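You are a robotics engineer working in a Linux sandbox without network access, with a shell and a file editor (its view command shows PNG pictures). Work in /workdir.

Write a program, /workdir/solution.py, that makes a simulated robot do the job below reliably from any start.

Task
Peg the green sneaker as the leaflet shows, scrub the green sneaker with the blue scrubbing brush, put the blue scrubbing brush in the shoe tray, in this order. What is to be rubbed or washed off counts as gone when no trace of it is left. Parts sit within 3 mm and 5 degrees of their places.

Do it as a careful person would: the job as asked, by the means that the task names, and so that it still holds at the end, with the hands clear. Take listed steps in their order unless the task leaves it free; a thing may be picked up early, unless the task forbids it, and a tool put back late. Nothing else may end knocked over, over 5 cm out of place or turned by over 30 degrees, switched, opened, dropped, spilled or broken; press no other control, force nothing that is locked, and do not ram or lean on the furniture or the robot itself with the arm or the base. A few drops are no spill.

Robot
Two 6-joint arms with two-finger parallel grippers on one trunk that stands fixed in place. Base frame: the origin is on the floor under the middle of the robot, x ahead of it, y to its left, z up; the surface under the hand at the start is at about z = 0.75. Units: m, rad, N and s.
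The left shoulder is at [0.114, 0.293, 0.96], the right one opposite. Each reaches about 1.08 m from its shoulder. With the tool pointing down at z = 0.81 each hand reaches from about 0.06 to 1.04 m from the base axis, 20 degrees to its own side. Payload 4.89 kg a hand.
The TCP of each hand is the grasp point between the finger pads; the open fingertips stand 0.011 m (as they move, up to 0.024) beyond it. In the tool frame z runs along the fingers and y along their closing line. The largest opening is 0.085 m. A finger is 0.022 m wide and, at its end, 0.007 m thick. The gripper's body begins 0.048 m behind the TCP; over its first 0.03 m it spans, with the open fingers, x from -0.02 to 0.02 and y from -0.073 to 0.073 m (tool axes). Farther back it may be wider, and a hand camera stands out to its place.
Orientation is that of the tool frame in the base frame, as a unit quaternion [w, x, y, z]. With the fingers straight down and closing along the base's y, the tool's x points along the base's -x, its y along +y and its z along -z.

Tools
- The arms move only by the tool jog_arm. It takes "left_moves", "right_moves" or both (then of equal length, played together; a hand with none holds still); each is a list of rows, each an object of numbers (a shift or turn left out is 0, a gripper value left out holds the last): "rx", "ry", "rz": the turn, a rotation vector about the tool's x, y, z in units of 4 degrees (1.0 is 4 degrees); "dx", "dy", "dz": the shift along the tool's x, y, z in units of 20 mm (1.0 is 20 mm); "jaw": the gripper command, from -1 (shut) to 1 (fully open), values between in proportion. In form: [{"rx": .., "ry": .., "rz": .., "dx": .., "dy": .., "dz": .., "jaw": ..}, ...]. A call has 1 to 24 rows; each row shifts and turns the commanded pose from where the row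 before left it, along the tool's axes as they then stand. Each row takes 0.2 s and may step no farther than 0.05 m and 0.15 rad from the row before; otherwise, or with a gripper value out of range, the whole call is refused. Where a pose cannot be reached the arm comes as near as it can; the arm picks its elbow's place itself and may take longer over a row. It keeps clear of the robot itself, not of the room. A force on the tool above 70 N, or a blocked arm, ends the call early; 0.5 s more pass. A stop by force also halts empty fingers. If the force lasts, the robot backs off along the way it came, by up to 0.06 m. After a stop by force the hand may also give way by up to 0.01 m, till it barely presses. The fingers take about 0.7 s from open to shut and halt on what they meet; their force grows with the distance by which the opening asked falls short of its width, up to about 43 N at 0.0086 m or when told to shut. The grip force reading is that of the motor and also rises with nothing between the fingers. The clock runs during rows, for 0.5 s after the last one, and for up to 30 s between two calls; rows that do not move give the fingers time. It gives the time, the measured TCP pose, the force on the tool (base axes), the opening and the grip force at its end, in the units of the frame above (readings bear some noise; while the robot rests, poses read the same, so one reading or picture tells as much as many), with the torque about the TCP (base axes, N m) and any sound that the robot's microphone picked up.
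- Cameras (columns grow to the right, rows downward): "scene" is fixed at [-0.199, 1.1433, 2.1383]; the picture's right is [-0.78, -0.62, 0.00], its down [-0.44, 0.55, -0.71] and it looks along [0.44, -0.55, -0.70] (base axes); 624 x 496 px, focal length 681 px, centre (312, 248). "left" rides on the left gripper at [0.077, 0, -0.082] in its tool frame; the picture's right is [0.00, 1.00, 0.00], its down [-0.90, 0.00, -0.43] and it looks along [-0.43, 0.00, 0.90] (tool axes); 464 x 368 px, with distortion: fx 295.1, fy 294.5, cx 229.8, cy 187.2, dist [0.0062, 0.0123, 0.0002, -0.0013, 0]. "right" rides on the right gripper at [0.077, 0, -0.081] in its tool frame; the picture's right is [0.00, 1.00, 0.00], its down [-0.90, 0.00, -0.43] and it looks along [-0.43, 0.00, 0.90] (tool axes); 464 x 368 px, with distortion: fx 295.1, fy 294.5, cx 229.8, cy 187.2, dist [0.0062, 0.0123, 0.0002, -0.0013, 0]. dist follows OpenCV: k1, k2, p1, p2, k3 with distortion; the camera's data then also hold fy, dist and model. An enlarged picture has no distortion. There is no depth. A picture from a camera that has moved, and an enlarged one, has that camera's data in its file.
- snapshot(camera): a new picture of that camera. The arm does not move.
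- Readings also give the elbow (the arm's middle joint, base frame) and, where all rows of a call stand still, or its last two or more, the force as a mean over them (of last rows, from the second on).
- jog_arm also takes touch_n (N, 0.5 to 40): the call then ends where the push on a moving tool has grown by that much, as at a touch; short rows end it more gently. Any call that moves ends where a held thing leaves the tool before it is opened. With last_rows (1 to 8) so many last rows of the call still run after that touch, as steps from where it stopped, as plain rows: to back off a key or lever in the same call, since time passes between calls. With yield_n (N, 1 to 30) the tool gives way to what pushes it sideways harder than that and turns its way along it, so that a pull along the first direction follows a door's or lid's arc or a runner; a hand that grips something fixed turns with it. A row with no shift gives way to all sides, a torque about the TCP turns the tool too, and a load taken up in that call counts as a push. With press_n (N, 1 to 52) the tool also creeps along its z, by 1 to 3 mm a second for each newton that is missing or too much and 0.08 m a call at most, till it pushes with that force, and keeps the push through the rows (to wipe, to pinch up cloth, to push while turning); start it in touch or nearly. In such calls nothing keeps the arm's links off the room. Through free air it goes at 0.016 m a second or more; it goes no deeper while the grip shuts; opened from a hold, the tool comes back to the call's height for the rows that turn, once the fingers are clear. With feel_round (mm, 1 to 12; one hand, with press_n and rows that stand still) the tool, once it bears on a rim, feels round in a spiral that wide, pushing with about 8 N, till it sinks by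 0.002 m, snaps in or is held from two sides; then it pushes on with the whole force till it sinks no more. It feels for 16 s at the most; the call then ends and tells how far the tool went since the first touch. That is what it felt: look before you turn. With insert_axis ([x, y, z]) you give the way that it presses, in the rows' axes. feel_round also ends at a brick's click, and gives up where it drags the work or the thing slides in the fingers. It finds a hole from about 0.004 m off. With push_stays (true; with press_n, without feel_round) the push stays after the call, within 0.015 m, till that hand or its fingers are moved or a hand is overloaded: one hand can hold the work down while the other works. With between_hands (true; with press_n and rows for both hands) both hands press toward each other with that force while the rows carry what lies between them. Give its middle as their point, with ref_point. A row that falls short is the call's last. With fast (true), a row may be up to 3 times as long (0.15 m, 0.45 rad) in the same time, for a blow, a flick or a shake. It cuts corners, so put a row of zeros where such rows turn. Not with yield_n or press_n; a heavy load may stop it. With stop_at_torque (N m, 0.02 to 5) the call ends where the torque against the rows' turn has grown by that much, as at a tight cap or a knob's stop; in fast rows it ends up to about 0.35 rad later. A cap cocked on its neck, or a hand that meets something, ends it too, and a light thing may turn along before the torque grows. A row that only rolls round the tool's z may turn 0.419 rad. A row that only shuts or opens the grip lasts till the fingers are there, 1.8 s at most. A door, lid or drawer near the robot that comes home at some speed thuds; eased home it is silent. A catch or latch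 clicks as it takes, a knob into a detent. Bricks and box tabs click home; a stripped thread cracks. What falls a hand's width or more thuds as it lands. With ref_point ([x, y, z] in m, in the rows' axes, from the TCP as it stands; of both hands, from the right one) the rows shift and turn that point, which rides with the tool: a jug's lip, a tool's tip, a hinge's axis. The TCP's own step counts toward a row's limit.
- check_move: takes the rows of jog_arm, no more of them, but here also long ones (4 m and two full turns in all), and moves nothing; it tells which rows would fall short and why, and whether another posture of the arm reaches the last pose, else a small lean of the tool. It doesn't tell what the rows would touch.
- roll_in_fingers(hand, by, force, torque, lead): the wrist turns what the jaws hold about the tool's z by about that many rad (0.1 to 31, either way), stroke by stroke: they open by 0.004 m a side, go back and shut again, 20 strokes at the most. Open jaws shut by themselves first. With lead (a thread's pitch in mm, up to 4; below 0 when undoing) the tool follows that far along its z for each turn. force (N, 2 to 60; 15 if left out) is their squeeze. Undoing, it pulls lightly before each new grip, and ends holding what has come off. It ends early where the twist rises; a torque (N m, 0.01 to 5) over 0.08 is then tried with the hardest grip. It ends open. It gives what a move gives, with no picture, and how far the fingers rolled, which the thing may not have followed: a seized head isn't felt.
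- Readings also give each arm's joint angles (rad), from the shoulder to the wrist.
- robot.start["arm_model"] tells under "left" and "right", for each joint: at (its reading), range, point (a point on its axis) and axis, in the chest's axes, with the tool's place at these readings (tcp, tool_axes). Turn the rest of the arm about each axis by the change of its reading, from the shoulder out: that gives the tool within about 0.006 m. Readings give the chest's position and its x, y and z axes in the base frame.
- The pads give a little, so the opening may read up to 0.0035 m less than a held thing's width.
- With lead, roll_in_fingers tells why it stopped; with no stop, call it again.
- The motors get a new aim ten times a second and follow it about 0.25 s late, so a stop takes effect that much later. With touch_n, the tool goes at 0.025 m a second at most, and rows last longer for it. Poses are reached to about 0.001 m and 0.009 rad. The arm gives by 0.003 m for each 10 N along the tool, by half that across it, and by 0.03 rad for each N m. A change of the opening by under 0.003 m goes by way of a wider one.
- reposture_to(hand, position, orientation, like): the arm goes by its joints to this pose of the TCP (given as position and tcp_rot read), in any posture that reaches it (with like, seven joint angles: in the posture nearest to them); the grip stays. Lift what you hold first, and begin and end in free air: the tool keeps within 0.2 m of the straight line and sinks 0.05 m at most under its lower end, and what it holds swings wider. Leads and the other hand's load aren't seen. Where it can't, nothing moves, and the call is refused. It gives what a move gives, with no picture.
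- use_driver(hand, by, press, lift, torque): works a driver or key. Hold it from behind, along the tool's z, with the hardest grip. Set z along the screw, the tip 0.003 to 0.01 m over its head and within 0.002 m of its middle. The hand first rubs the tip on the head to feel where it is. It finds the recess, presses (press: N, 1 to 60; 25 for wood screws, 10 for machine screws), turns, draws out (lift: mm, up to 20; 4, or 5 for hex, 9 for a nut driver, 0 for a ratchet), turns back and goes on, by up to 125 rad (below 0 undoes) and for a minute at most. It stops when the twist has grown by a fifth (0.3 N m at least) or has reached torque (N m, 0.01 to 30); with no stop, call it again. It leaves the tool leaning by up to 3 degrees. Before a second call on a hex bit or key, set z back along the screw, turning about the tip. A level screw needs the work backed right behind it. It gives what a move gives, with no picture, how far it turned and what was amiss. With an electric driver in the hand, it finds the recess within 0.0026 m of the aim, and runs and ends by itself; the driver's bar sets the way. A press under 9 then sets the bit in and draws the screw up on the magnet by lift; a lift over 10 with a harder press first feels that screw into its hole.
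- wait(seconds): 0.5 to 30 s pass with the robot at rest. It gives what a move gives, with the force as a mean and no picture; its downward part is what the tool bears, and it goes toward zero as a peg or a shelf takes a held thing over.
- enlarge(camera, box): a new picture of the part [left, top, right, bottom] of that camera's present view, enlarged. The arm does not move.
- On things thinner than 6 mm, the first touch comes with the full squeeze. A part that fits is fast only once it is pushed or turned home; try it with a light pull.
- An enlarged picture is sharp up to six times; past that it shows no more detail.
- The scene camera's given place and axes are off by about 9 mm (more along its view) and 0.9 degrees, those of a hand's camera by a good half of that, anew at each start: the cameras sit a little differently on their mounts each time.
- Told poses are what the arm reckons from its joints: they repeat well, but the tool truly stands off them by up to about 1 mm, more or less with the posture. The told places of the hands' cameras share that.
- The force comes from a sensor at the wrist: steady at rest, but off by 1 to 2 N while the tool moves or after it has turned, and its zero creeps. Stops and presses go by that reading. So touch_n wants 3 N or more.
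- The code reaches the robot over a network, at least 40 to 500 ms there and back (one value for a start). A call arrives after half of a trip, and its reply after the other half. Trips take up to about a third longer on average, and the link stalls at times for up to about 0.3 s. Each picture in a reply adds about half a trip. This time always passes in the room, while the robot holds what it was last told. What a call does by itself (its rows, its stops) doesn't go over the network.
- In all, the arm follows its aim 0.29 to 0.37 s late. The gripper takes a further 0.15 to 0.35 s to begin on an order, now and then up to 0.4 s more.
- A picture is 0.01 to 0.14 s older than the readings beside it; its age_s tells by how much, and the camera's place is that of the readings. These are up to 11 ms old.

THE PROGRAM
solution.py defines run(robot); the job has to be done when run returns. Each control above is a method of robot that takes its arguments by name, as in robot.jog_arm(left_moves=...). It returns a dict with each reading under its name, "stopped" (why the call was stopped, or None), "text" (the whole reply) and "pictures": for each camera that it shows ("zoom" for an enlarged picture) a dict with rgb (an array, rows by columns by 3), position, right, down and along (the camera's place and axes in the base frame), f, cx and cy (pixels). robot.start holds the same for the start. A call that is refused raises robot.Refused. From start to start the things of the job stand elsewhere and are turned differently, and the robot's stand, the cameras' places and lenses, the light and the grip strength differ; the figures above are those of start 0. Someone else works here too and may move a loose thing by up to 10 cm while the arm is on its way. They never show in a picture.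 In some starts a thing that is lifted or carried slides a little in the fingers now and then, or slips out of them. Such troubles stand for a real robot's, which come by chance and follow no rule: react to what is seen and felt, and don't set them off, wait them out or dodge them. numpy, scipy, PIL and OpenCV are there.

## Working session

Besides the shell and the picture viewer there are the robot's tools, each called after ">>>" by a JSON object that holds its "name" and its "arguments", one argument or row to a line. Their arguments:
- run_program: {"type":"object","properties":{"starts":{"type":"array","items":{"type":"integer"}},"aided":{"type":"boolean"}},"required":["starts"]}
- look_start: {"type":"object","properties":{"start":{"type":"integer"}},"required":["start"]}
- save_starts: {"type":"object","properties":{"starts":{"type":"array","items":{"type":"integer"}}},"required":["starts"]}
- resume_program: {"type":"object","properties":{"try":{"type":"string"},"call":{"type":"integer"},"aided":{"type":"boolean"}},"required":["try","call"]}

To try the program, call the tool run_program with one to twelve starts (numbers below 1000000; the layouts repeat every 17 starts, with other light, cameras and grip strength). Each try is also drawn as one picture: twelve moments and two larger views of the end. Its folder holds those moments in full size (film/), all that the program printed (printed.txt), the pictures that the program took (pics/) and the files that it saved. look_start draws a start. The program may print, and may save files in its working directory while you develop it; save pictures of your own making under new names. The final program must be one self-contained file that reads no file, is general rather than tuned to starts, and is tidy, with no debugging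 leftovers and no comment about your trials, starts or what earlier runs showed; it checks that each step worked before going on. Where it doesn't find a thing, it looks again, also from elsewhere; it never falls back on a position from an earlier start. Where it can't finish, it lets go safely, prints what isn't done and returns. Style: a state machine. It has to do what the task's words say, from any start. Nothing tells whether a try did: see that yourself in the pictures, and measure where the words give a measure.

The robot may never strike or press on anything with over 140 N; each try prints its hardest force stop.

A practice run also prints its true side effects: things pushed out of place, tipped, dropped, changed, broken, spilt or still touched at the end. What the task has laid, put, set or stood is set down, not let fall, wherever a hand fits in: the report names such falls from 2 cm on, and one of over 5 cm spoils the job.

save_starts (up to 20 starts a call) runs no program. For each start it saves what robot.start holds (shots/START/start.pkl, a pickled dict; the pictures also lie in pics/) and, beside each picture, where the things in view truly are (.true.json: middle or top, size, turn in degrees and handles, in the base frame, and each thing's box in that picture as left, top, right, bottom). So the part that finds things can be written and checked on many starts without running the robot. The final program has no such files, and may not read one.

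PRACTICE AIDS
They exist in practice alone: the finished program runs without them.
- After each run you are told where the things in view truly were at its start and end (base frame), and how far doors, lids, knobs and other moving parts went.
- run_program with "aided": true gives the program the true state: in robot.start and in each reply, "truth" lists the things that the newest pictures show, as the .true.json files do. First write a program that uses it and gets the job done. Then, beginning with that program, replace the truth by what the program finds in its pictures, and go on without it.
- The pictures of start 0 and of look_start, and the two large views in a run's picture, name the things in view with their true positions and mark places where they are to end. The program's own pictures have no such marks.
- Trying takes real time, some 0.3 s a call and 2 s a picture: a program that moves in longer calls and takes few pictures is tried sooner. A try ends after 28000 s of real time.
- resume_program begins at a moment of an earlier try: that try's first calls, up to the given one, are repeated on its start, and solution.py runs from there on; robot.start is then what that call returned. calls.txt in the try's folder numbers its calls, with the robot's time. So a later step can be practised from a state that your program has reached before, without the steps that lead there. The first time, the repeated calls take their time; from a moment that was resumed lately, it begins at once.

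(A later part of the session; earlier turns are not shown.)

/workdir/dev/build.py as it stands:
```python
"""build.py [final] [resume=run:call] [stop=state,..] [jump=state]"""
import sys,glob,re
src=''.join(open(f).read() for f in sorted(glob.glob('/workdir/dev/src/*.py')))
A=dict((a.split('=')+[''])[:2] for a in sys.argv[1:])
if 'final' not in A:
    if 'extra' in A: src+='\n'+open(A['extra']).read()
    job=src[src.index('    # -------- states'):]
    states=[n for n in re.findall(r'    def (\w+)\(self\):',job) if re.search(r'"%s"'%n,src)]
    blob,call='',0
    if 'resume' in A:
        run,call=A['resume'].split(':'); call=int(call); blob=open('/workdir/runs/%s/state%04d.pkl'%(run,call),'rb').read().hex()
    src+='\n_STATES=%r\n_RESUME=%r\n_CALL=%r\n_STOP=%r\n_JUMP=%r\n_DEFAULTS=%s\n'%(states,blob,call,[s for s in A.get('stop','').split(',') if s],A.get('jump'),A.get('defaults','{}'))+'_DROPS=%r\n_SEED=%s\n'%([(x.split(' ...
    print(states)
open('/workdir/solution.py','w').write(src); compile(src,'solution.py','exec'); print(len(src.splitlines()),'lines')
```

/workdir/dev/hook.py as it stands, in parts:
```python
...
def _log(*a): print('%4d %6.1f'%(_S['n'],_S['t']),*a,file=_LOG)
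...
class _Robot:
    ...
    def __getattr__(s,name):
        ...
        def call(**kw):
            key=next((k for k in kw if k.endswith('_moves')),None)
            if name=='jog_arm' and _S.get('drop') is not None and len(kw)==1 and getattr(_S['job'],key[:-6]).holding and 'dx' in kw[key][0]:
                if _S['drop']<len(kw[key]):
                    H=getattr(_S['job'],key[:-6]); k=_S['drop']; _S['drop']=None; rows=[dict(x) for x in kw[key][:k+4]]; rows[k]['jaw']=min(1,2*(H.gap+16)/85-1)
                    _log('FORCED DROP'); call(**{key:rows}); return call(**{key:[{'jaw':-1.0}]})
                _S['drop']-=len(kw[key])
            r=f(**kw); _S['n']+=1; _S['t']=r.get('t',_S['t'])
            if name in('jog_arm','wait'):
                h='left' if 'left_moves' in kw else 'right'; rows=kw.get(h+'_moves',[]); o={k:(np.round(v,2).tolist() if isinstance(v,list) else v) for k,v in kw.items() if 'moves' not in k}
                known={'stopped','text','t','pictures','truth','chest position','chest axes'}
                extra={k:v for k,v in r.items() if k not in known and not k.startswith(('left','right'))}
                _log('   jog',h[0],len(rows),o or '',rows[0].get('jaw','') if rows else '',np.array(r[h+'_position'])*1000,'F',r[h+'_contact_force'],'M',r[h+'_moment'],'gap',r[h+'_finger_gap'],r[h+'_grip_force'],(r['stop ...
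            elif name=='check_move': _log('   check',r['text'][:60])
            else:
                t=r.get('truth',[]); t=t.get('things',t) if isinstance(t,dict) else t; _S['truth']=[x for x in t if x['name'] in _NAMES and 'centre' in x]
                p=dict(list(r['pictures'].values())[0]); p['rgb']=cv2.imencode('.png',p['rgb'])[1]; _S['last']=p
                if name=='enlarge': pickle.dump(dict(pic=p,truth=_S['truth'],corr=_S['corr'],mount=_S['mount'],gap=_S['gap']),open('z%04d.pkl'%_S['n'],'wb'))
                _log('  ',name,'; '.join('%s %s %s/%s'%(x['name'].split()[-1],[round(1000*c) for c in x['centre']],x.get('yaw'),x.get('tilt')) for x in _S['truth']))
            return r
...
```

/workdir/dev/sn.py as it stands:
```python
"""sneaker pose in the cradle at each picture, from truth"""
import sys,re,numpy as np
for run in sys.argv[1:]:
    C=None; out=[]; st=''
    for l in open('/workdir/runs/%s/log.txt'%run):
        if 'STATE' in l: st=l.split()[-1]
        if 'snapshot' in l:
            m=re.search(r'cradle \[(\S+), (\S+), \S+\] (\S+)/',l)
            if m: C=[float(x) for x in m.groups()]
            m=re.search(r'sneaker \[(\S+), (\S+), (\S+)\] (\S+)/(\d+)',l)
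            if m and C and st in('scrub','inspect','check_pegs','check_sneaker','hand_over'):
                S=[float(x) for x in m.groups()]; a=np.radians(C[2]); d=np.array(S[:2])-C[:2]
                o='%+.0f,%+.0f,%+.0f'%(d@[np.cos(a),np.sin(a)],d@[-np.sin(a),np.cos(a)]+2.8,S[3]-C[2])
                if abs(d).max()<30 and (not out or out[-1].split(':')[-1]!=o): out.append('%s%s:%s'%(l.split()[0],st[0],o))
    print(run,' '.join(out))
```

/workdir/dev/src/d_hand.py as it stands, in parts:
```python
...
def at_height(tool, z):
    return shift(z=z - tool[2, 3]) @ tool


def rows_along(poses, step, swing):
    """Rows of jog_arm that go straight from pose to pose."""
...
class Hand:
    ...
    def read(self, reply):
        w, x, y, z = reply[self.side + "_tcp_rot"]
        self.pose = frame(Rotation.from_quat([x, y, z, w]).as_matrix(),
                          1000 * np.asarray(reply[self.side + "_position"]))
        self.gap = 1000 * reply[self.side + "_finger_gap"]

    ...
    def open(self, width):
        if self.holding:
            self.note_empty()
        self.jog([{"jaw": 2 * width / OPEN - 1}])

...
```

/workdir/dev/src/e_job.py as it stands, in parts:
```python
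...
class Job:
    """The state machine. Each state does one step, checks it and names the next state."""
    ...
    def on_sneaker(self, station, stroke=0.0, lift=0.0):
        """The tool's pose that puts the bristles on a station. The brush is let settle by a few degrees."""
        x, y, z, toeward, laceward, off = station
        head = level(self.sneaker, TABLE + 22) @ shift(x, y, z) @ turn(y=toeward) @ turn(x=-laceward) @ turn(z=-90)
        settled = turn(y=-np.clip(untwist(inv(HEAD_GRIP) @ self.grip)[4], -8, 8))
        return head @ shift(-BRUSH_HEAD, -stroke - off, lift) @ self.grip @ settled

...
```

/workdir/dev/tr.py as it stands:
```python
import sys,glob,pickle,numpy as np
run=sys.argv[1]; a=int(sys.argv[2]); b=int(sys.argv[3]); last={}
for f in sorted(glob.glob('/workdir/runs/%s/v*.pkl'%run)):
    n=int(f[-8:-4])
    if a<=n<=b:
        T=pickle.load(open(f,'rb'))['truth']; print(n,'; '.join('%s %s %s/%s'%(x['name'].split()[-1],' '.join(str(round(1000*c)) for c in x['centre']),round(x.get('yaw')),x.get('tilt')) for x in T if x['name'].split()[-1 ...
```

```bash
cd /workdir/dev; ./st 036_start57; W=200 ./lg 036_start57 236 275; grep -n "" /workdir/runs/036_start57/calls.txt | sed -n 246,256p | cut -c1-300; ls /workdir/runs/036_start57 | head -30
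```

```text
0:survey 17:check_bars 19:take_bar 28:set_bar 36:check_bars 38:take_bar 50:take_bar 59:set_bar 67:check_bars 69:check_sneaker 71:take_sneaker 77:lay_sneaker 91:check_sneaker 93:take_sneaker 99:lay_sneaker 105:check_sneaker 107:take_sneaker 113:lay_sneaker 119:check_sneaker 121:take_sneaker 127:lay_sneaker 133:check_sneaker 135:check_pegs 137:take_peg 149:set_peg 161:check_pegs 163:take_peg 175:set_peg 186:check_pegs 188:take_peg 200:set_peg 211:check_pegs 213:take_brush 233:hand_over 247:scrub [250  SETBACK the left hand can't get where it has to] 252:scrub [255  SETBACK the left hand can't get where it has to] 263:retrieve_brush 275:scrub [279  SETBACK the left hand can't get where it has to] 281:scrub [284  SETBACK the left hand can't get where it has to] 292:retrieve_brush 304:scrub [308  SETBACK the left hand can't get where it has to] t=553.7
 236 401.6 jog r 17 [ 530.9 -329.4 1039.8] F [1.6,-0.1,0.5] M [-0.06,0.08,0.32] gap 0.0221 38.9 
 237 403.6 jog l 1 0.6470588235294117 [ 660.5 420.9 1066.4] F [-3.2,-4.6,5.1] M [0.65,-0.48,0.02] gap 0.0704 0.0 
 238 408.3 jog l 19 [ 585.7 -206.6 1084.5] F [-3.0,-3.8,6.1] M [1.0,0.22,0.66] gap 0.0704 0.0 
 239 408.3 fit BRUSH_DOWN (541.9 -335.8 1039.0 | yaw 179.0 tilt 69.7) q 0.81 d [-1.7 1.2 -1. -0.4 -1.2 0.7]
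 239 408.3 fit BRUSH_DOWN (543.1 -338.2 1038.0 | yaw 179.7 tilt 69.8) q 0.88 d [-8.2 1. -0.2 -0.2 11.6 0.6]
 239 408.3 fit BRUSH_DOWN (540.8 -334.6 1039.3 | yaw 179.1 tilt 69.0) q 0.71 d [ 4.6 1.1 -1.4 -1.1 -13.1 0.6]
 239 408.3 fit BRUSH_DOWN (542.3 -335.9 1039.0 | yaw 178.9 tilt 69.7) q 0.81 d [10. 1.2 -1.1 -0.3 -1.3 0.8]
 239 408.3 fit BRUSH_DOWN (543.4 -338.5 1037.9 | yaw 179.8 tilt 69.9) q 0.88 d [ 3.4 1.1 -0.5 -0.1 11.6 0.6]
 239 408.3 fit BRUSH_DOWN (546.8 -332.8 1040.3 | yaw -171.8 tilt 69.8) q 0.42 d [10.3 1.3 -0.7 -0.5 -3.4 0.5]
 239 408.3 fit BRUSH_DOWN (541.6 -335.7 1039.0 | yaw 179.1 tilt 69.5) q 0.80 d [-13.4 1.1 -0.8 -0.5 -1.1 0.7]
 239 408.3 fit BRUSH_DOWN (541.5 -337.3 1038.2 | yaw 177.9 tilt 69.3) q 0.77 d [-18.6 0.9 0.3 -0.7 9.7 0.5]
 239 408.3 fit BRUSH_DOWN (540.6 -334.5 1039.4 | yaw 179.1 tilt 69.0) q 0.71 d [ -7.2 1.1 -1.2 -1.1 -13.1 0.5]
 240 410.4 jog l 4 [ 609.8 -272.7 1061.4] F [-4.0,-4.3,6.1] M [1.01,0.16,0.78] gap 0.0704 0.0 
 241 412.5 jog l 6 {'touch_n': 4} [ 618.1 -299.7 1051.5] F [0.4,0.1,0.4] M [0.05,0.02,-0.04] gap 0.0704 0.1 
 242 414.8 jog l 1 -1.0 [ 618.1 -299.5 1051.2] F [0.9,-0.2,0.2] M [0.62,-0.16,-0.14] gap 0.0467 38.4 
 243 416.3 jog r 1 0.17647058823529416 [ 529.9 -329.7 1039.5] F [1.6,-0.3,0.9] M [-0.06,0.04,0.34] gap 0.0499 0.1 
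 244 417.7 jog r 3 [ 530.1 -395.7 1016.2] F [1.6,-0.4,0.9] M [-0.08,0.05,0.33] gap 0.0499 0.2 
 245 421.0 jog l 12 [ 601. -49.3 1030.7] F [0.5,-1.2,-1.0] M [0.16,-0.03,-0.02] gap 0.0467 38.4 
 246 423.3 jog r 24 [ 514.8 -398.1 1033.4] F [2.9,-0.6,-1.2] M [0.12,-0.26,0.44] gap 0.0499 0.0 
 247 427.2 jog r 15 [ 479.4 -399.7 1080.3] F [0.7,-0.7,-1.2] M [0.05,-0.02,0.19] gap 0.0499 0.0 
 247 427.2 STATE scrub
 248 429.3 jog l 7 [ 574.3 -187.5 942.2] F [0.4,-1.3,-2.1] M [0.25,-0.11,0.05] gap 0.0467 38.0 
 249 430.4 jog l 1 [ 574.3 -187.4 940.9] F [0.5,-1.4,-1.8] M [0.26,-0.11,0.05] gap 0.0467 38.2 
 250 431.6 jog l 1 [ 574.3 -187.4 941. ] F [0.5,-1.4,-1.9] M [0.24,-0.11,0.05] gap 0.0467 38.3 
 250 431.6 SETBACK the left hand can't get where it has to
 251 432.9 jog r 1 [ 479.4 -399.7 1080.1] F [0.4,-0.3,-1.2] M [0.01,-0.07,0.18] gap 0.0499 0.0 
 252 433.9 jog l 1 [ 574.3 -187.4 940.9] F [0.3,-1.3,-1.7] M [0.22,-0.11,0.03] gap 0.0467 38.1 
 252 433.9 STATE scrub
 253 435.0 jog l 2 [ 574.3 -187.4 940.9] F [0.9,-1.3,-2.1] M [0.25,-0.06,0.06] gap 0.0467 37.6 
 254 436.1 jog l 1 [ 574.3 -187.4 941. ] F [0.7,-1.6,-1.7] M [0.26,-0.08,0.06] gap 0.0467 37.2 
 255 437.1 jog l 1 [ 574.3 -187.4 940.9] F [0.5,-1.6,-1.9] M [0.28,-0.09,0.05] gap 0.0467 37.9 
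 255 437.1 SETBACK the left hand can't get where it has to
 256 438.2 jog r 1 [ 479.4 -399.7 1080.1] F [0.3,-0.6,-1.1] M [0.04,-0.09,0.18] gap 0.0499 0.0 
 257 439.3 jog l 1 [ 574.3 -187.4 940.9] F [0.5,-1.5,-1.7] M [0.26,-0.08,0.05] gap 0.0467 38.5 
 258 445.0 jog l 24 [724.2 298.7 901.7] F [0.5,-1.9,-0.9] M [0.22,-0.07,0.05] gap 0.0467 38.4 
 259 446.4 jog l 3 [723.8 298.9 826.4] F [0.5,-1.2,-1.0] M [0.16,-0.07,0.05] gap 0.0467 38.8 
 260 449.5 jog l 11 {'touch_n': 3.5} [723.9 299.3 792.5] F [0.6,0.1,0.5] M [-0.04,-0.01,-0.02] gap 0.0467 38.5 row 11 (left touch 
 261 450.9 jog l 1 0.42823529411764705 [723.9 299.2 792.5] F [0.1,0.0,0.2] M [0.01,-0.01,-0.02] gap 0.0608 0.1 
 262 452.6 jog l 4 [723.8 299.1 842.3] F [0.2,-0.1,-0.5] M [0.0,0.03,-0.03] gap 0.0608 0.1 
 263 454.1 jog l 3 [723.7 299.1 882.3] F [0.1,-0.1,-0.2] M [-0.01,0.02,-0.01] gap 0.0608 0.0 
 263 454.1 STATE retrieve_brush
 264 455.1 jog r 1 [ 479.4 -399.7 1080.1] F [0.5,-0.7,-0.8] M [0.05,-0.05,0.19] gap 0.0499 0.0 
 265 457.6 jog l 8 [ 518. 329.1 1079.5] F [-0.3,0.5,0.0] M [-0.08,-0.03,-0.04] gap 0.0608 0.1 
 266 459.4 jog l 5 [ 735.9 299.5 1057.4] F [0.2,0.4,0.1] M [-0.07,0.0,0.0] gap 0.0608 0.1 
 267 459.4 askew 16 1.4s
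 268 464.0 jog l 10 [ 627.2 380.2 1021.8] F [-1.7,-3.2,3.2] M [0.55,-0.17,0.13] gap 0.0608 0.0 
 269 464.0 fit BRUSH_DOWN (646.6 297.5 754.0 | yaw 177.0 tilt 12.0) q 0.99 d [ 3.2 0.9 5.7 -1.2 0.7 0.1]
 269 464.0 fit BRUSH_UP (646.9 301.3 772.0 | yaw 177.2 tilt 12.5) q 0.92 d [ 0.3 2.8 13.3 1.1 -6.9 1.5]
 269 464.0 fit BRUSH_UP (646.9 301.3 772.1 | yaw 177.2 tilt 12.6) q 0.92 d [ 0.4 1.8 8. -1.7 -5.2 1.3]
 269 464.0 fit BRUSH_UP (646.9 301.3 772.0 | yaw 177.2 tilt 12.6) q 0.92 d [ 0.4 2.1 8.9 -1.3 -5.5 1.3]
 269 464.0 fit BRUSH_DOWN (646.6 297.5 754.0 | yaw 177.0 tilt 11.9) q 0.99 d [ 1.6 1.9 5.1 2.4 -2.7 0.5]
 269 464.0 fit BRUSH_UP (646.9 301.3 772.1 | yaw 177.2 tilt 12.7) q 0.92 d [ 0.2 0.3 2.8 -4.3 -3.5 0.9]
 269 464.0 fit BRUSH_UP (646.9 301.3 772.1 | yaw 177.2 tilt 12.8) q 0.92 d [-0.5 -2.5 -4.3 -7.3 -1.1 0.3]
 269 464.0 fit BRUSH_DOWN (646.6 297.5 754.0 | yaw 177.0 tilt 12.0) q 0.99 d [ 0.8 -0.2 0.4 -0.6 -1.2 0.2]
 269 464.0 bristles_up False
 271 466.2 jog l 1 0.6470588235294117 [ 627.4 380. 1021.8] F [-1.5,-3.3,3.3] M [0.56,-0.13,0.13] gap 0.0707 0.1 
 272 469.4 jog l 12 [720.1 301.8 875.9] F [-0.1,0.2,-0.1] M [-0.04,0.01,0.02] gap 0.0707 0.1 
 273 470.9 jog l 3 [720.7 301.9 831.6] F [0.5,0.2,0.6] M [-0.03,0.14,0.0] gap 0.0707 0.1 
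 274 473.4 jog l 8 {'touch_n': 5} [720.8 301.9 796. ] F [0.1,0.0,-0.1] M [0.0,0.01,-0.02] gap 0.0707 0.1 
 275 475.8 jog l 1 -1.0 [720.7 301.8 796. ] F [0.0,0.2,-0.2] M [-0.04,-0.02,-0.03] gap 0.048 38.6 
 275 475.8 STATE scrub
246:246 423.3 s jog_arm
247:247 427.2 s jog_arm
248:248 429.3 s jog_arm
249:249 430.4 s jog_arm
250:250 431.6 s jog_arm
251:251 432.9 s jog_arm
252:252 433.9 s jog_arm
253:253 435.0 s jog_arm
254:254 436.1 s jog_arm
255:255 437.1 s jog_arm
256:256 438.2 s jog_arm
calls.txt
film
film.png
fits.pkl
log.txt
pics
printed.txt
solution.py
state0000.pkl
state0017.pkl
state0019.pkl
state0028.pkl
state0036.pkl
state0038.pkl
state0050.pkl
state0059.pkl
state0067.pkl
state0069.pkl
state0071.pkl
state0077.pkl
state0091.pkl
state0093.pkl
state0099.pkl
state0105.pkl
state0107.pkl
state0113.pkl
state0119.pkl
state0121.pkl
state0127.pkl
state0133.pkl
```

```bash
cd /workdir/dev; python sn.py 036_start57 036_start49 036_start61 | cut -c1-1500; ./st 036_start49; cat reach.py | head -60
```

```text
036_start57 93c:+2,+3,+0 107c:-1,+2,+0 121c:-1,+1,+0 135c:+1,+2,+0
036_start49 95c:+1,+1,+0 173c:-0,-0,+1 215s:-1,-0,+0 239s:-2,-0,+0 257s:-3,-0,+0 269s:-3,-1,+0 292s:-2,-1,+0 333c:-3,+1,+0 347c:-2,+2,+1 375c:-3,+1,+1 389c:-3,+2,+1 403c:-2,+2,+1 417c:-3,+3,+1 431c:-1,+3,+1
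036_start61 93c:+1,-0,+0 219s:-0,-0,+0 231s:-0,-0,-1 237s:-1,-0,-1 249s:-2,-0,-1 261s:-2,-1,-1 267s:-3,-1,-1 274s:-2,-1,-1 282s:-1,-1,-1
0:survey 17:check_bars 19:take_bar 28:set_bar 37:check_bars 39:take_bar 51:take_bar 60:set_bar 69:check_bars 71:check_sneaker 73:take_sneaker 79:lay_sneaker 93:check_sneaker 95:check_pegs 97:take_peg 109:set_peg 120:check_pegs 122:take_peg 134:set_peg 145:check_pegs 147:take_peg 159:set_peg 171:check_pegs 173:take_brush 193:hand_over 207:scrub 297:inspect 309:stow 315:check_tray 317:check_sneaker 319:take_sneaker 325:lay_sneaker 331:check_sneaker 333:take_sneaker 339:lay_sneaker 345:check_sneaker 347:take_sneaker 353:lay_sneaker 359:check_sneaker 361:take_sneaker 367:lay_sneaker 373:check_sneaker 375:take_sneaker 381:lay_sneaker 387:check_sneaker 389:take_sneaker 395:lay_sneaker 401:check_sneaker 403:take_sneaker 409:lay_sneaker 415:check_sneaker 417:take_sneaker 423:lay_sneaker 429:check_sneaker 431:check_pegs t=735.8
from lib import *
exec(open('src/e_job.py').read())
import json
from kin import Arm
ST=pickle.load(open('/workdir/shots/0/start.pkl','rb')); L=Arm(ST,'left'); R=Arm(ST,'right')
def layout(k):
    T=[]
    for f in glob.glob('/workdir/shots/%d/pics/*.true.json'%k):
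        j=json.load(open(f)); T+=j if isinstance(j,list) else j.get('things',[])
    get=lambda n:list({tuple(t['centre']):t for t in T if t['name']==n and 'centre' in t}.values())
    return get
def path_ok(poses,arm=L,q=None):
    worst=0; marg=9
    for i,(a,b) in enumerate(zip(poses[:1]+poses,poses)):
        w=untwist(inv(a)@b); n=int(max(norm(w[:3])/30,norm(w[3:])/12))+1
        for s in np.arange(1,n+1)/n:
            P=a@twist(w*s); q,e=arm.ik(P[:3,3]/1000,P[:3,:3],q); worst=max(worst,e); marg=min(marg,abs(q[3]))
    return round(1000*worst),round(marg,2),q
```

```bash
cd /workdir/dev; cat ed.py; python - <<'E'
s=open('hook.py').read()
s=s.replace("""            elif name=='check_move': _log('   check',r['text'][:60])""","""                if 'out of reach' in r['text']: i=r['text'].index('out of reach'); _log('   REACH',r['text'][max(0,i-80):i+260].replace('\\n',' | '),r[h+'_joint angles'],r[h+'_elbow'])
            elif name=='check_move': _log('   check',r['text'][:60])""")
open('hook.py','w').write(s)
E
cat > x/reach57.py <<'E'
def _probe(self):
    hand=self.left; r=hand.robot
    st=self.lanes[0][0][0]
    goal=self.on_sneaker(st,lift=25)
    print('goal',goal.round(2))
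    def chk(*g):
        print(r.check_move(left_moves=rows_along([hand.aim,*g],2000,90))['text'])
    chk(goal)
    chk(at_height(goal,935),goal)
    chk(at_height(goal,935),self.on_sneaker(st,lift=0))
    rep=r.jog_arm(left_moves=rows_along([hand.aim,at_height(goal,935),goal],35,6.5)); print(rep['text'])
    return 'done'
Job.scrub=_probe
E
python build.py resume=036_start57:247 extra=x/reach57.py
```

```text
class F:
    def __init__(s,name): import glob; s.p=glob.glob('/workdir/dev/src/%s_*.py'%name)[0]; s.s=open(s.p).read()
    def rep(s,a,b):
        assert s.s.count(a)==1,(a,s.s.count(a)); s.s=s.s.replace(a,b); open(s.p,'w').write(s.s); return s
    def between(s,a,b,new):
        i=s.s.index(a); j=s.s.index(b,i); s.s=s.s[:i]+new+s.s[j:]; open(s.p,'w').write(s.s); return s
['survey', 'check_bars', 'take_bar', 'set_bar', 'retrieve_bar', 'check_sneaker', 'retrieve_sneaker', 'take_sneaker', 'lay_sneaker', 'check_pegs', 'take_peg', 'set_peg', 'retrieve_peg', 'stand_peg', 'take_brush', 'hand_over', 'retrieve_brush', 'scrub', 'inspect', 'stow', 'check_tray']
1410 lines
```

>>> {"name": "resume_program", "arguments": {
  "try": "036_start57",
  "call": 247,
  "aided": true
}}

```text
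start 57: the program ran to its end; ended at 451 s after 11 calls; force stops 0; side effects: none; picture: runs/037_start57/film.png
truly, at the start (base frame, m): scrubbing cradle middle [0.615, -0.035, 0.779], turned -90.0 degrees; rest bar middle [0.771, 0.063, 0.763], turned 4.0 degrees; rest bar middle [0.825, 0.067, 0.763], turned 4.0 degrees; holding peg middle [0.873, 0.135, 0.802], turned -86.0 degrees; holding peg middle [0.877, 0.07, 0.802], turned -86.0 degrees; holding peg middle [0.881, 0.005, 0.802], turned -86.0 degrees; green sneaker middle [0.648, 0.303, 0.804], turned -2.0 degrees; blue scrubbing brush middle [0.559, -0.533, 0.765], turned -105.0 degrees; worn stud middle [0.593, 0.663, 0.91], turned -90.0 degrees; worn stud middle [0.643, 0.663, 0.91], turned -90.0 degrees; new stud middle [0.632, 0.473, 0.776], turned -90.0 degrees; new stud middle [0.578, 0.473, 0.776], turned -90.0 degrees; new stud middle [0.632, 0.527, 0.776], turned -90.0 degrees; new stud middle [0.578, 0.527, 0.776], turned -90.0 degrees; stud block middle [0.605, 0.5, 0.759], turned -90.0 degrees; rugby boot middle [0.619, 0.742, 0.859], turned -90.0 degrees
truly, at the end (base frame, m): scrubbing cradle middle [0.615, -0.035, 0.779], turned -90.0 degrees; rest bar middle [0.615, -0.086, 0.763], turned 90.0 degrees; rest bar middle [0.616, 0.065, 0.763], turned 90.0 degrees; holding peg middle [0.66, -0.04, 0.801], turned 55.0 degrees; holding peg middle [0.561, -0.199, 0.8], turned 20.0 degrees; holding peg middle [0.592, 0.128, 0.8], turned -155.0 degrees; green sneaker middle [0.614, -0.036, 0.822], turned -90.0 degrees; blue scrubbing brush middle [0.677, 0.232, 0.77], turned 165.0 degrees; new stud middle [0.578, 0.473, 0.776], turned -90.0 degrees; shoe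 tray middle [0.647, 0.304, 0.756], turned -92.0 degrees; new stud middle [0.632, 0.473, 0.776], turned -90.0 degrees; right red sneaker middle [0.735, -0.396, 0.801], turned -41.0 degrees; new stud middle [0.578, 0.527, 0.776], turned -90.0 degrees; soap pump middle [0.699, -0.648, 0.912], slid to -0.0 (shut 0.0, open 0.01); stud block middle [0.605, 0.5, 0.759], turned -90.0 degrees; new stud middle [0.632, 0.527, 0.776], turned -90.0 degrees
truly, parts that move: soap pump slides from 0 (shut) to 10 (open) mm: -0 at the start, -0 to -0 on the way, -0 at the end
goal [[  -1.     0.     0.2  571.5]
 [   0.1    0.9    0.5 -199.2]
 [  -0.2    0.5   -0.9  917.1]
 [   0.     0.     0.     1. ]]
left hand would fall short: row 1 (row 1: the arm would meet the other arm; short by 0.018 m and 0.052 rad; no clear posture reaches the last pose from here; it does with the tool turned by [-0.262, 0.035, -0.052] rad about the base axes)
left hand would fall short: row 1, 2 (row 1: the arm would meet the other arm; short by 0.014 m and 0.035 rad; no clear posture reaches the last pose from here; it does with the tool turned by [-0.262, 0.035, -0.052] rad about the base axes)
left hand would fall short: row 1, 2 (row 1: the arm would meet the other arm; short by 0.014 m and 0.035 rad; no clear posture reaches the last pose from here; it does with the tool turned by [-0.262, 0.035, -0.052] rad about the base axes)
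t: 429.9
left_position: [0.5742, -0.1878, 0.9419]
left_tcp_rot: [0.112, 0.032, 0.968, 0.222]
left_contact_force: [0.4, -1.6, -1.8]
left_moment: [0.26, -0.09, 0.03]
left_finger_gap: 0.0467
left_grip_force: 38.2
left_joint angles: [0.838, 0.949, 0.0, 0.712, 1.482, 2.042, 0.817]
left_elbow: [0.286, 0.158, 1.207]
left hand out of reach, approached as far as the arm can: row 6 (row 6: the arm would meet the other arm; short by 0.014 m and 0.035 rad)
right_position: [0.4792, -0.4, 1.0798]
right_tcp_rot: [0.001, -0.002, 1.0, 0.0]
right_contact_force: [0.4, -0.6, -1.1]
right_moment: [0.04, -0.08, 0.19]
right_finger_gap: 0.0499
right_grip_force: 0.1
right_joint angles: [-0.278, -0.216, 0.0, 1.923, 1.709, 1.569, -0.281]
right_elbow: [-0.026, -0.388, 1.3752]
left joints allow a turn about the tool's z of: [3.84, -2.094]
chest position: [0.0001, -0.0, 0.9601]
chest axes: [[1.0, -0.0001, 0.0], [0.0001, 1.0, 0.0], [0.0, 0.0, 1.0]]
Not done: scrubbing the sneaker; putting the brush in the tray
```

```bash
cd /workdir/dev; W=200 ./lg 036_start57 69 135; python tr.py 036_start57 69 136 sneaker cradle | cut -c1-200
```

```text
 69 114.6 fit CRADLE (615.2 -36.2 749.5 | yaw -90.0 tilt 0.1) q 0.88 d [ 0.3 0.1 -0.5 0.1 -0.1 0. ]
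 69 114.6 fit CRADLE (615.2 -36.2 749.5 | yaw -90.0 tilt 0.1) q 0.88 d [-3.7 -3.9 -0.5 0.1 -0.1 -0. ]
 69 114.6 fit BAR (615.7 63.8 753.7 | yaw -0.2 tilt 0.1) q 0.95 d [ 0.4 -0. 0.3 -0. 0. -0.1]
 69 114.6 fit BAR (614.5 -87.2 755.6 | yaw -0.3 tilt 0.1) q 0.96 d [-0.7 0.1 2. 0.1 -0. -0.3]
 69 114.6 STATE check_sneaker
 70 118.4 jog l 11 [ 672. 420.1 1058.5] F [-0.7,0.3,0.0] M [-0.04,-0.09,0.0] gap 0.044 0.1 
 71 118.4 fit SNEAKER (647.9 301.6 753.9 | yaw -2.2 tilt 0.0) q 0.89 d [-5.1 1.6 -0.1 0. 0. -2.2]
 71 118.4 STATE take_sneaker
 72 120.7 jog l 1 1.0 [ 672.1 420. 1058.4] F [-0.4,-0.4,-0.9] M [0.04,-0.03,-0.04] gap 0.0851 0.0 
 73 122.7 jog l 6 [717.2 255. 928.8] F [-0.2,-0.6,0.2] M [0.07,-0.01,0.0] gap 0.0851 0.1 
 74 122.7 fit SNEAKER (647.9 301.6 753.7 | yaw -2.2 tilt 0.0) q 0.86 d [-0. -0. -0.2 -0. -0. 0. ]
 75 124.5 jog l 3 [717.5 255.1 878.9] F [-0.4,-0.4,0.1] M [0.03,-0.03,-0.02] gap 0.0851 0.0 
 76 127.9 jog l 13 {'touch_n': 5} [717.8 255.3 819.7] F [-0.2,0.5,-0.4] M [-0.07,-0.05,0.01] gap 0.0851 0.1 
 77 130.1 jog l 1 -1.0 [718.8 255.4 822.7] F [2.5,-0.7,8.1] M [0.41,0.15,0.0] gap 0.0707 37.4 
 77 130.1 STATE lay_sneaker
 78 131.4 jog l 2 [717.3 255.3 835. ] F [-0.5,-0.3,-4.9] M [0.01,-0.39,-0.02] gap 0.0704 36.5 
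 79 131.4 in_hand SNEAKER (648.2 301.3 763.3 | yaw -2.4 tilt 3.8) q 0.84 of 1 slid [ 0.5 0.3 -5.4 -3.6 0.1 -0.4]
 80 133.4 jog l 4 [716.8 250.8 902.9] F [-0.8,0.0,-4.4] M [-0.04,-0.46,-0.03] gap 0.0704 36.2 
 81 133.4 in_hand SNEAKER (646.3 300.9 834.1 | yaw -1.8 tilt 0.8) q 0.82 of 1 slid [-1.1 0.2 -0. 0.2 0.9 0.2]
 82 138.3 jog l 18 [579.2 40.7 906.8] F [-2.5,-3.8,-1.3] M [0.21,-0.26,0.1] gap 0.0704 36.0 
 83 138.3 in_hand SNEAKER (626.4 112.8 836.9 | yaw -89.5 tilt 0.5) q 0.83 of 1 slid [-0.6 -0.1 -0.1 -0.1 0.4 0.1]
 84 140.9 jog l 7 [ 577.2 -109.1 901.7] F [-2.8,-3.8,-1.0] M [0.2,-0.28,0.1] gap 0.0704 36.0 
 85 140.9 in_hand SNEAKER (625.3 -37.1 831.9 | yaw -89.9 tilt 0.5) q 0.83 of 1 slid [-0.5 0.2 0.1 0.1 0.2 -0. ]
 86 143.1 jog l 5 [ 569.2 -109.5 861.7] F [-3.0,-3.9,-0.6] M [0.24,-0.31,0.14] gap 0.0704 35.7 
 87 143.1 in_hand SNEAKER (617.3 -38.0 791.0 | yaw -90.0 tilt 0.2) q 0.79 of 1 slid [-0.3 -0. -0. -0. 0.2 -0. ]
 88 144.6 jog l 2 [ 565.3 -109.2 852.4] F [-2.3,-4.1,-0.4] M [0.24,-0.21,0.12] gap 0.0704 35.6 
 89 146.3 jog l 4 {'touch_n': 7} [ 565.6 -109.7 842.7] F [0.1,0.2,-1.7] M [-0.24,0.11,-0.02] gap 0.0704 35.8 row 4 (left touch 
 90 148.0 jog l 1 1.0 [ 564.9 -108.9 842.9] F [-0.3,0.0,0.0] M [0.01,-0.04,0.02] gap 0.0848 0.0 
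 91 149.8 jog l 5 [ 564.8 -109.1 902.1] F [-0.3,0.1,-0.3] M [-0.01,-0.02,-0.02] gap 0.0848 0.1 
 91 149.8 STATE check_sneaker
 92 153.5 jog l 14 [ 634.5 -35.9 1057.5] F [2.2,4.3,-4.5] M [-0.58,0.33,-0.01] gap 0.0848 0.0 
 93 153.5 fit SNEAKER (614.9 -37.7 772.0 | yaw -90.2 tilt 0.0) q 0.92 d [ 0.2 1.8 0. -0. -0. -0.2]
 93 153.5 fit SNEAKER (614.9 -37.7 772.0 | yaw -90.2 tilt 0.0) q 0.92 d [-2.8 1.8 0. -0. -0. -0.2]
 93 153.5 fit CRADLE (615.3 -36.1 750.2 | yaw -90.0 tilt 0.0) q 0.65 d [-0.1 0.1 0.2 0. -0. 0. ]
 93 153.5 fit CRADLE (615.3 -36.1 750.2 | yaw -90.0 tilt 0.0) q 0.65 d [-4.1 -3.9 0.2 0. -0. -0. ]
 93 153.5 STATE take_sneaker
 94 155.4 jog l 1 1.0 [ 634.5 -35.8 1057.5] F [2.1,4.2,-4.4] M [-0.58,0.32,-0.01] gap 0.0848 0.0 
 95 158.7 jog l 12 [ 570.4 -108. 946.8] F [0.0,0.7,-0.1] M [-0.08,0.01,0.01] gap 0.0848 0.1 
 96 158.7 fit SNEAKER (614.4 -37.8 771.9 | yaw -90.3 tilt 0.1) q 0.88 d [ 0. -0.6 -0.1 -0. -0. -0. ]
 97 160.5 jog l 3 [ 570.7 -108.1 897.3] F [-0.4,0.3,0.4] M [-0.03,-0.05,0.02] gap 0.0848 0.0 
 98 163.9 jog l 13 {'touch_n': 5} [ 570.7 -108.4 838.3] F [0.0,0.4,1.3] M [-0.05,0.1,0.01] gap 0.0851 0.9 
 99 166.3 jog l 1 -1.0 [ 568.9 -110.2 841. ] F [-5.1,-4.4,8.0] M [0.16,0.11,0.31] gap 0.0707 38.2 
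 99 166.3 STATE lay_sneaker
 100 167.6 jog l 2 [ 570.8 -107.8 853.3] F [-0.2,0.2,-4.5] M [-0.32,0.02,0.01] gap 0.0707 37.5 
 101 167.6 in_hand SNEAKER (615.8 -38.5 781.4 | yaw -90.8 tilt 3.1) q 0.86 of 1 slid [ 0.6 0.6 -5. -3. -0. -0.4]
 102 169.1 jog l 2 [ 564.5 -107.9 850.4] F [0.3,0.4,-5.2] M [-0.37,0.08,-0.01] gap 0.0707 37.3 
 103 170.8 jog l 4 {'touch_n': 7} [ 564.7 -108.2 842. ] F [0.7,0.4,-1.7] M [-0.33,0.16,0.01] gap 0.0704 37.7 row 4 (left touch 
 104 172.2 jog l 1 1.0 [ 563.9 -107.3 842.1] F [-0.3,-0.1,0.3] M [0.01,-0.05,0.03] gap 0.0851 0.0 
 105 173.9 jog l 4 [ 563.9 -107.5 902. ] F [0.0,0.2,0.4] M [-0.04,0.0,-0.01] gap 0.0851 0.0 
 105 173.9 STATE check_sneaker
 106 177.6 jog l 14 [ 633.3 -36.8 1057.9] F [2.2,4.2,-3.6] M [-0.62,0.31,-0.01] gap 0.0851 0.1 
 107 177.6 fit SNEAKER (613.9 -35.4 772.0 | yaw -90.4 tilt 0.0) q 0.91 d [-1.8 1.6 -0. -0. -0. -0.4]
 107 177.6 fit SNEAKER (613.9 -35.4 772.0 | yaw -90.4 tilt 0.0) q 0.91 d [-4.8 1.6 -0. -0. -0. -0.4]
 107 177.6 fit CRADLE (615.1 -36.2 750.3 | yaw -90.0 tilt 0.1) q 0.65 d [ 0.1 -0.2 0.3 0.1 0. -0. ]
 107 177.6 fit CRADLE (615.1 -36.2 750.3 | yaw -90.0 tilt 0.1) q 0.65 d [-3.9 -4.2 0.3 0.1 0. -0. ]
 107 177.6 STATE take_sneaker
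 108 179.5 jog l 1 1.0 [ 633.2 -36.7 1057.7] F [2.1,4.3,-3.3] M [-0.63,0.29,-0.01] gap 0.0851 0.0 
 109 182.8 jog l 12 [ 569.1 -105.8 946.6] F [-0.4,0.1,0.8] M [-0.01,-0.05,0.0] gap 0.0851 0.2 
 110 182.8 fit SNEAKER (613.6 -35.4 771.8 | yaw -90.4 tilt 0.1) q 0.88 d [ 0. -0.3 -0.1 -0. -0. -0. ]
 111 184.5 jog l 3 [ 569.7 -106. 897.2] F [-0.4,-0.3,0.5] M [0.04,-0.06,0.0] gap 0.0851 0.0 
 112 188.2 jog l 13 {'touch_n': 5} [ 568.7 -106.1 837. ] F [0.0,0.0,1.4] M [0.0,0.07,0.01] gap 0.0851 0.3 
 113 190.5 jog l 1 -1.0 [ 567.8 -107.6 841. ] F [-2.0,-3.2,7.8] M [0.11,0.0,0.25] gap 0.0707 37.9 
 113 190.5 STATE lay_sneaker
 114 191.8 jog l 2 [ 568.4 -105.9 853.2] F [-0.5,0.3,-3.8] M [-0.39,-0.04,0.0] gap 0.0704 36.6 
 115 191.8 in_hand SNEAKER (613.9 -37.4 781.6 | yaw -90.9 tilt 3.2) q 0.89 of 1 slid [ 1.6 -0.2 -6.4 -3.1 -0.9 -0.2]
 116 193.4 jog l 2 [ 563.1 -109. 850.2] F [0.3,0.2,-4.0] M [-0.34,0.1,0.01] gap 0.0704 36.8 
 117 195.0 jog l 4 {'touch_n': 7} [ 563.6 -109.5 841.6] F [0.0,-0.2,-2.3] M [-0.28,0.09,0.0] gap 0.0704 36.6 row 4 (left touch 
 118 196.4 jog l 1 1.0 [ 562.8 -109.1 841.5] F [-0.5,-0.5,-0.2] M [0.03,-0.09,-0.01] gap 0.0851 0.3 
 119 198.1 jog l 4 [ 562.9 -109. 901.3] F [0.1,-0.7,-0.4] M [0.07,-0.01,-0.01] gap 0.0851 0.3 
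 119 198.1 STATE check_sneaker
 120 201.8 jog l 14 [ 633.4 -37.8 1057.7] F [2.4,3.9,-4.5] M [-0.57,0.33,-0.03] gap 0.0851 0.0 
 121 201.8 fit SNEAKER (612.8 -35.5 772.0 | yaw -90.4 tilt 0.0) q 0.91 d [-3. 1.3 0. 0. -0. -0.4]
 121 201.8 fit SNEAKER (612.8 -35.5 772.0 | yaw -90.4 tilt 0.0) q 0.91 d [-3. 1.3 0. 0. -0. -0.4]
 121 201.8 fit CRADLE (615.4 -36.3 750.4 | yaw -90.0 tilt 0.1) q 0.64 d [ 0.1 0.3 0.4 0.1 -0. 0. ]
 121 201.8 fit CRADLE (615.4 -36.3 750.4 | yaw -90.0 tilt 0.1) q 0.64 d [ 0.1 -3.7 0.4 0.1 -0. -0. ]
 121 201.8 STATE take_sneaker
 122 203.7 jog l 1 1.0 [ 633.4 -37.7 1057.6] F [2.1,4.1,-4.1] M [-0.61,0.29,-0.02] gap 0.0851 0.0 
 123 207.0 jog l 12 [ 568.4 -105.3 946.8] F [0.2,-0.5,-0.3] M [0.03,0.03,0.04] gap 0.0851 0.0 
 124 207.0 fit SNEAKER (612.3 -35.4 771.9 | yaw -90.5 tilt 0.0) q 0.88 d [-0.1 -0.5 -0.1 -0. -0. -0.1]
 125 208.7 jog l 3 [ 568.4 -105.8 897.1] F [0.0,-0.1,-0.1] M [-0.03,-0.02,-0.01] gap 0.0851 0.0 
 126 212.2 jog l 13 {'touch_n': 5} [ 567.8 -104.9 837.5] F [-0.6,-0.1,0.9] M [0.0,-0.05,0.01] gap 0.0851 0.3 
 127 214.4 jog l 1 -1.0 [ 566.4 -107.1 841.1] F [-1.9,-3.6,7.3] M [0.07,-0.02,0.04] gap 0.0707 38.4 
 127 214.4 STATE lay_sneaker
 128 215.6 jog l 2 [ 567.9 -105.7 852.8] F [-0.1,0.1,-4.6] M [-0.35,0.01,0.0] gap 0.0707 37.7 
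 129 215.6 in_hand SNEAKER (612.6 -38.0 781.0 | yaw -90.4 tilt 3.3) q 0.87 of 1 slid [ 1.6 -0.1 -6.1 -3.1 -0.9 -0.2]
 130 217.2 jog l 2 [ 564.2 -110.1 850.1] F [0.2,-0.1,-4.5] M [-0.34,0.07,0.0] gap 0.0707 37.0 
 131 218.8 jog l 4 {'touch_n': 7} [ 564.2 -110.1 841.8] F [-0.8,0.7,-1.1] M [-0.3,0.05,-0.01] gap 0.0707 36.9 row 4 (left touch 
 132 220.5 jog l 1 1.0 [ 564.2 -110.1 841.8] F [0.4,0.0,0.4] M [-0.01,0.01,0.02] gap 0.0851 0.0 
 133 222.2 jog l 4 [ 563.4 -109.5 901.8] F [0.0,-0.3,-0.1] M [0.03,-0.03,0.02] gap 0.0851 0.0 
 133 222.2 STATE check_sneaker
 134 225.8 jog l 14 [ 633.8 -38. 1058. ] F [2.6,4.0,-4.2] M [-0.58,0.36,-0.01] gap 0.0851 0.0 
 135 225.8 fit SNEAKER (613.5 -36.9 772.0 | yaw -90.4 tilt 0.0) q 0.90 d [-3. 1.3 0. 0. -0. -0.4]
 135 225.8 fit SNEAKER (613.5 -36.9 772.0 | yaw -90.4 tilt 0.0) q 0.90 d [-3. 1.3 0. 0. -0. -0.4]
 135 225.8 fit CRADLE (615.1 -36.1 750.3 | yaw -90.0 tilt 0.1) q 0.64 d [-0.2 -0.3 0.3 0.1 -0.1 -0. ]
 135 225.8 fit CRADLE (615.1 -36.1 750.3 | yaw -90.0 tilt 0.1) q 0.64 d [-0.2 -4.3 0.3 0.1 -0.1 -0. ]
 135 225.8 STATE check_pegs
69 cradle 615 -35 779 -90/0; sneaker 648 303 804 -2/89
71 cradle 615 -35 779 -90/0; sneaker 648 303 804 -2/89
74 cradle 615 -35 779 -90/0; sneaker 648 303 804 -2/89
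79 cradle 615 -35 779 -90/0; sneaker 646 306 814 -2/92
81 cradle 615 -35 779 -90/0; sneaker 645 302 885 -2/89
83 cradle 615 -35 779 -90/0; sneaker 628 114 888 -89/89
85 cradle 615 -35 779 -90/0; sneaker 626 -36 882 -90/89
87 cradle 615 -35 779 -90/0; sneaker 618 -36 842 -90/89
93 cradle 615 -35 779 -90/0; sneaker 615 -37 822 -90/89
96 cradle 615 -35 779 -90/0; sneaker 615 -37 822 -90/89
101 cradle 615 -35 779 -90/0; sneaker 619 -36 832 -90/92
107 cradle 615 -35 779 -90/0; sneaker 614 -34 822 -90/89
110 cradle 615 -35 779 -90/0; sneaker 614 -34 822 -90/89
115 cradle 615 -35 779 -90/0; sneaker 618 -34 832 -91/92
121 cradle 615 -35 779 -90/0; sneaker 613 -34 822 -90/89
124 cradle 615 -35 779 -90/0; sneaker 613 -34 822 -90/89
129 cradle 615 -35 779 -90/0; sneaker 616 -34 832 -90/92
135 cradle 615 -35 779 -90/0; sneaker 614 -36 822 -90/89
```

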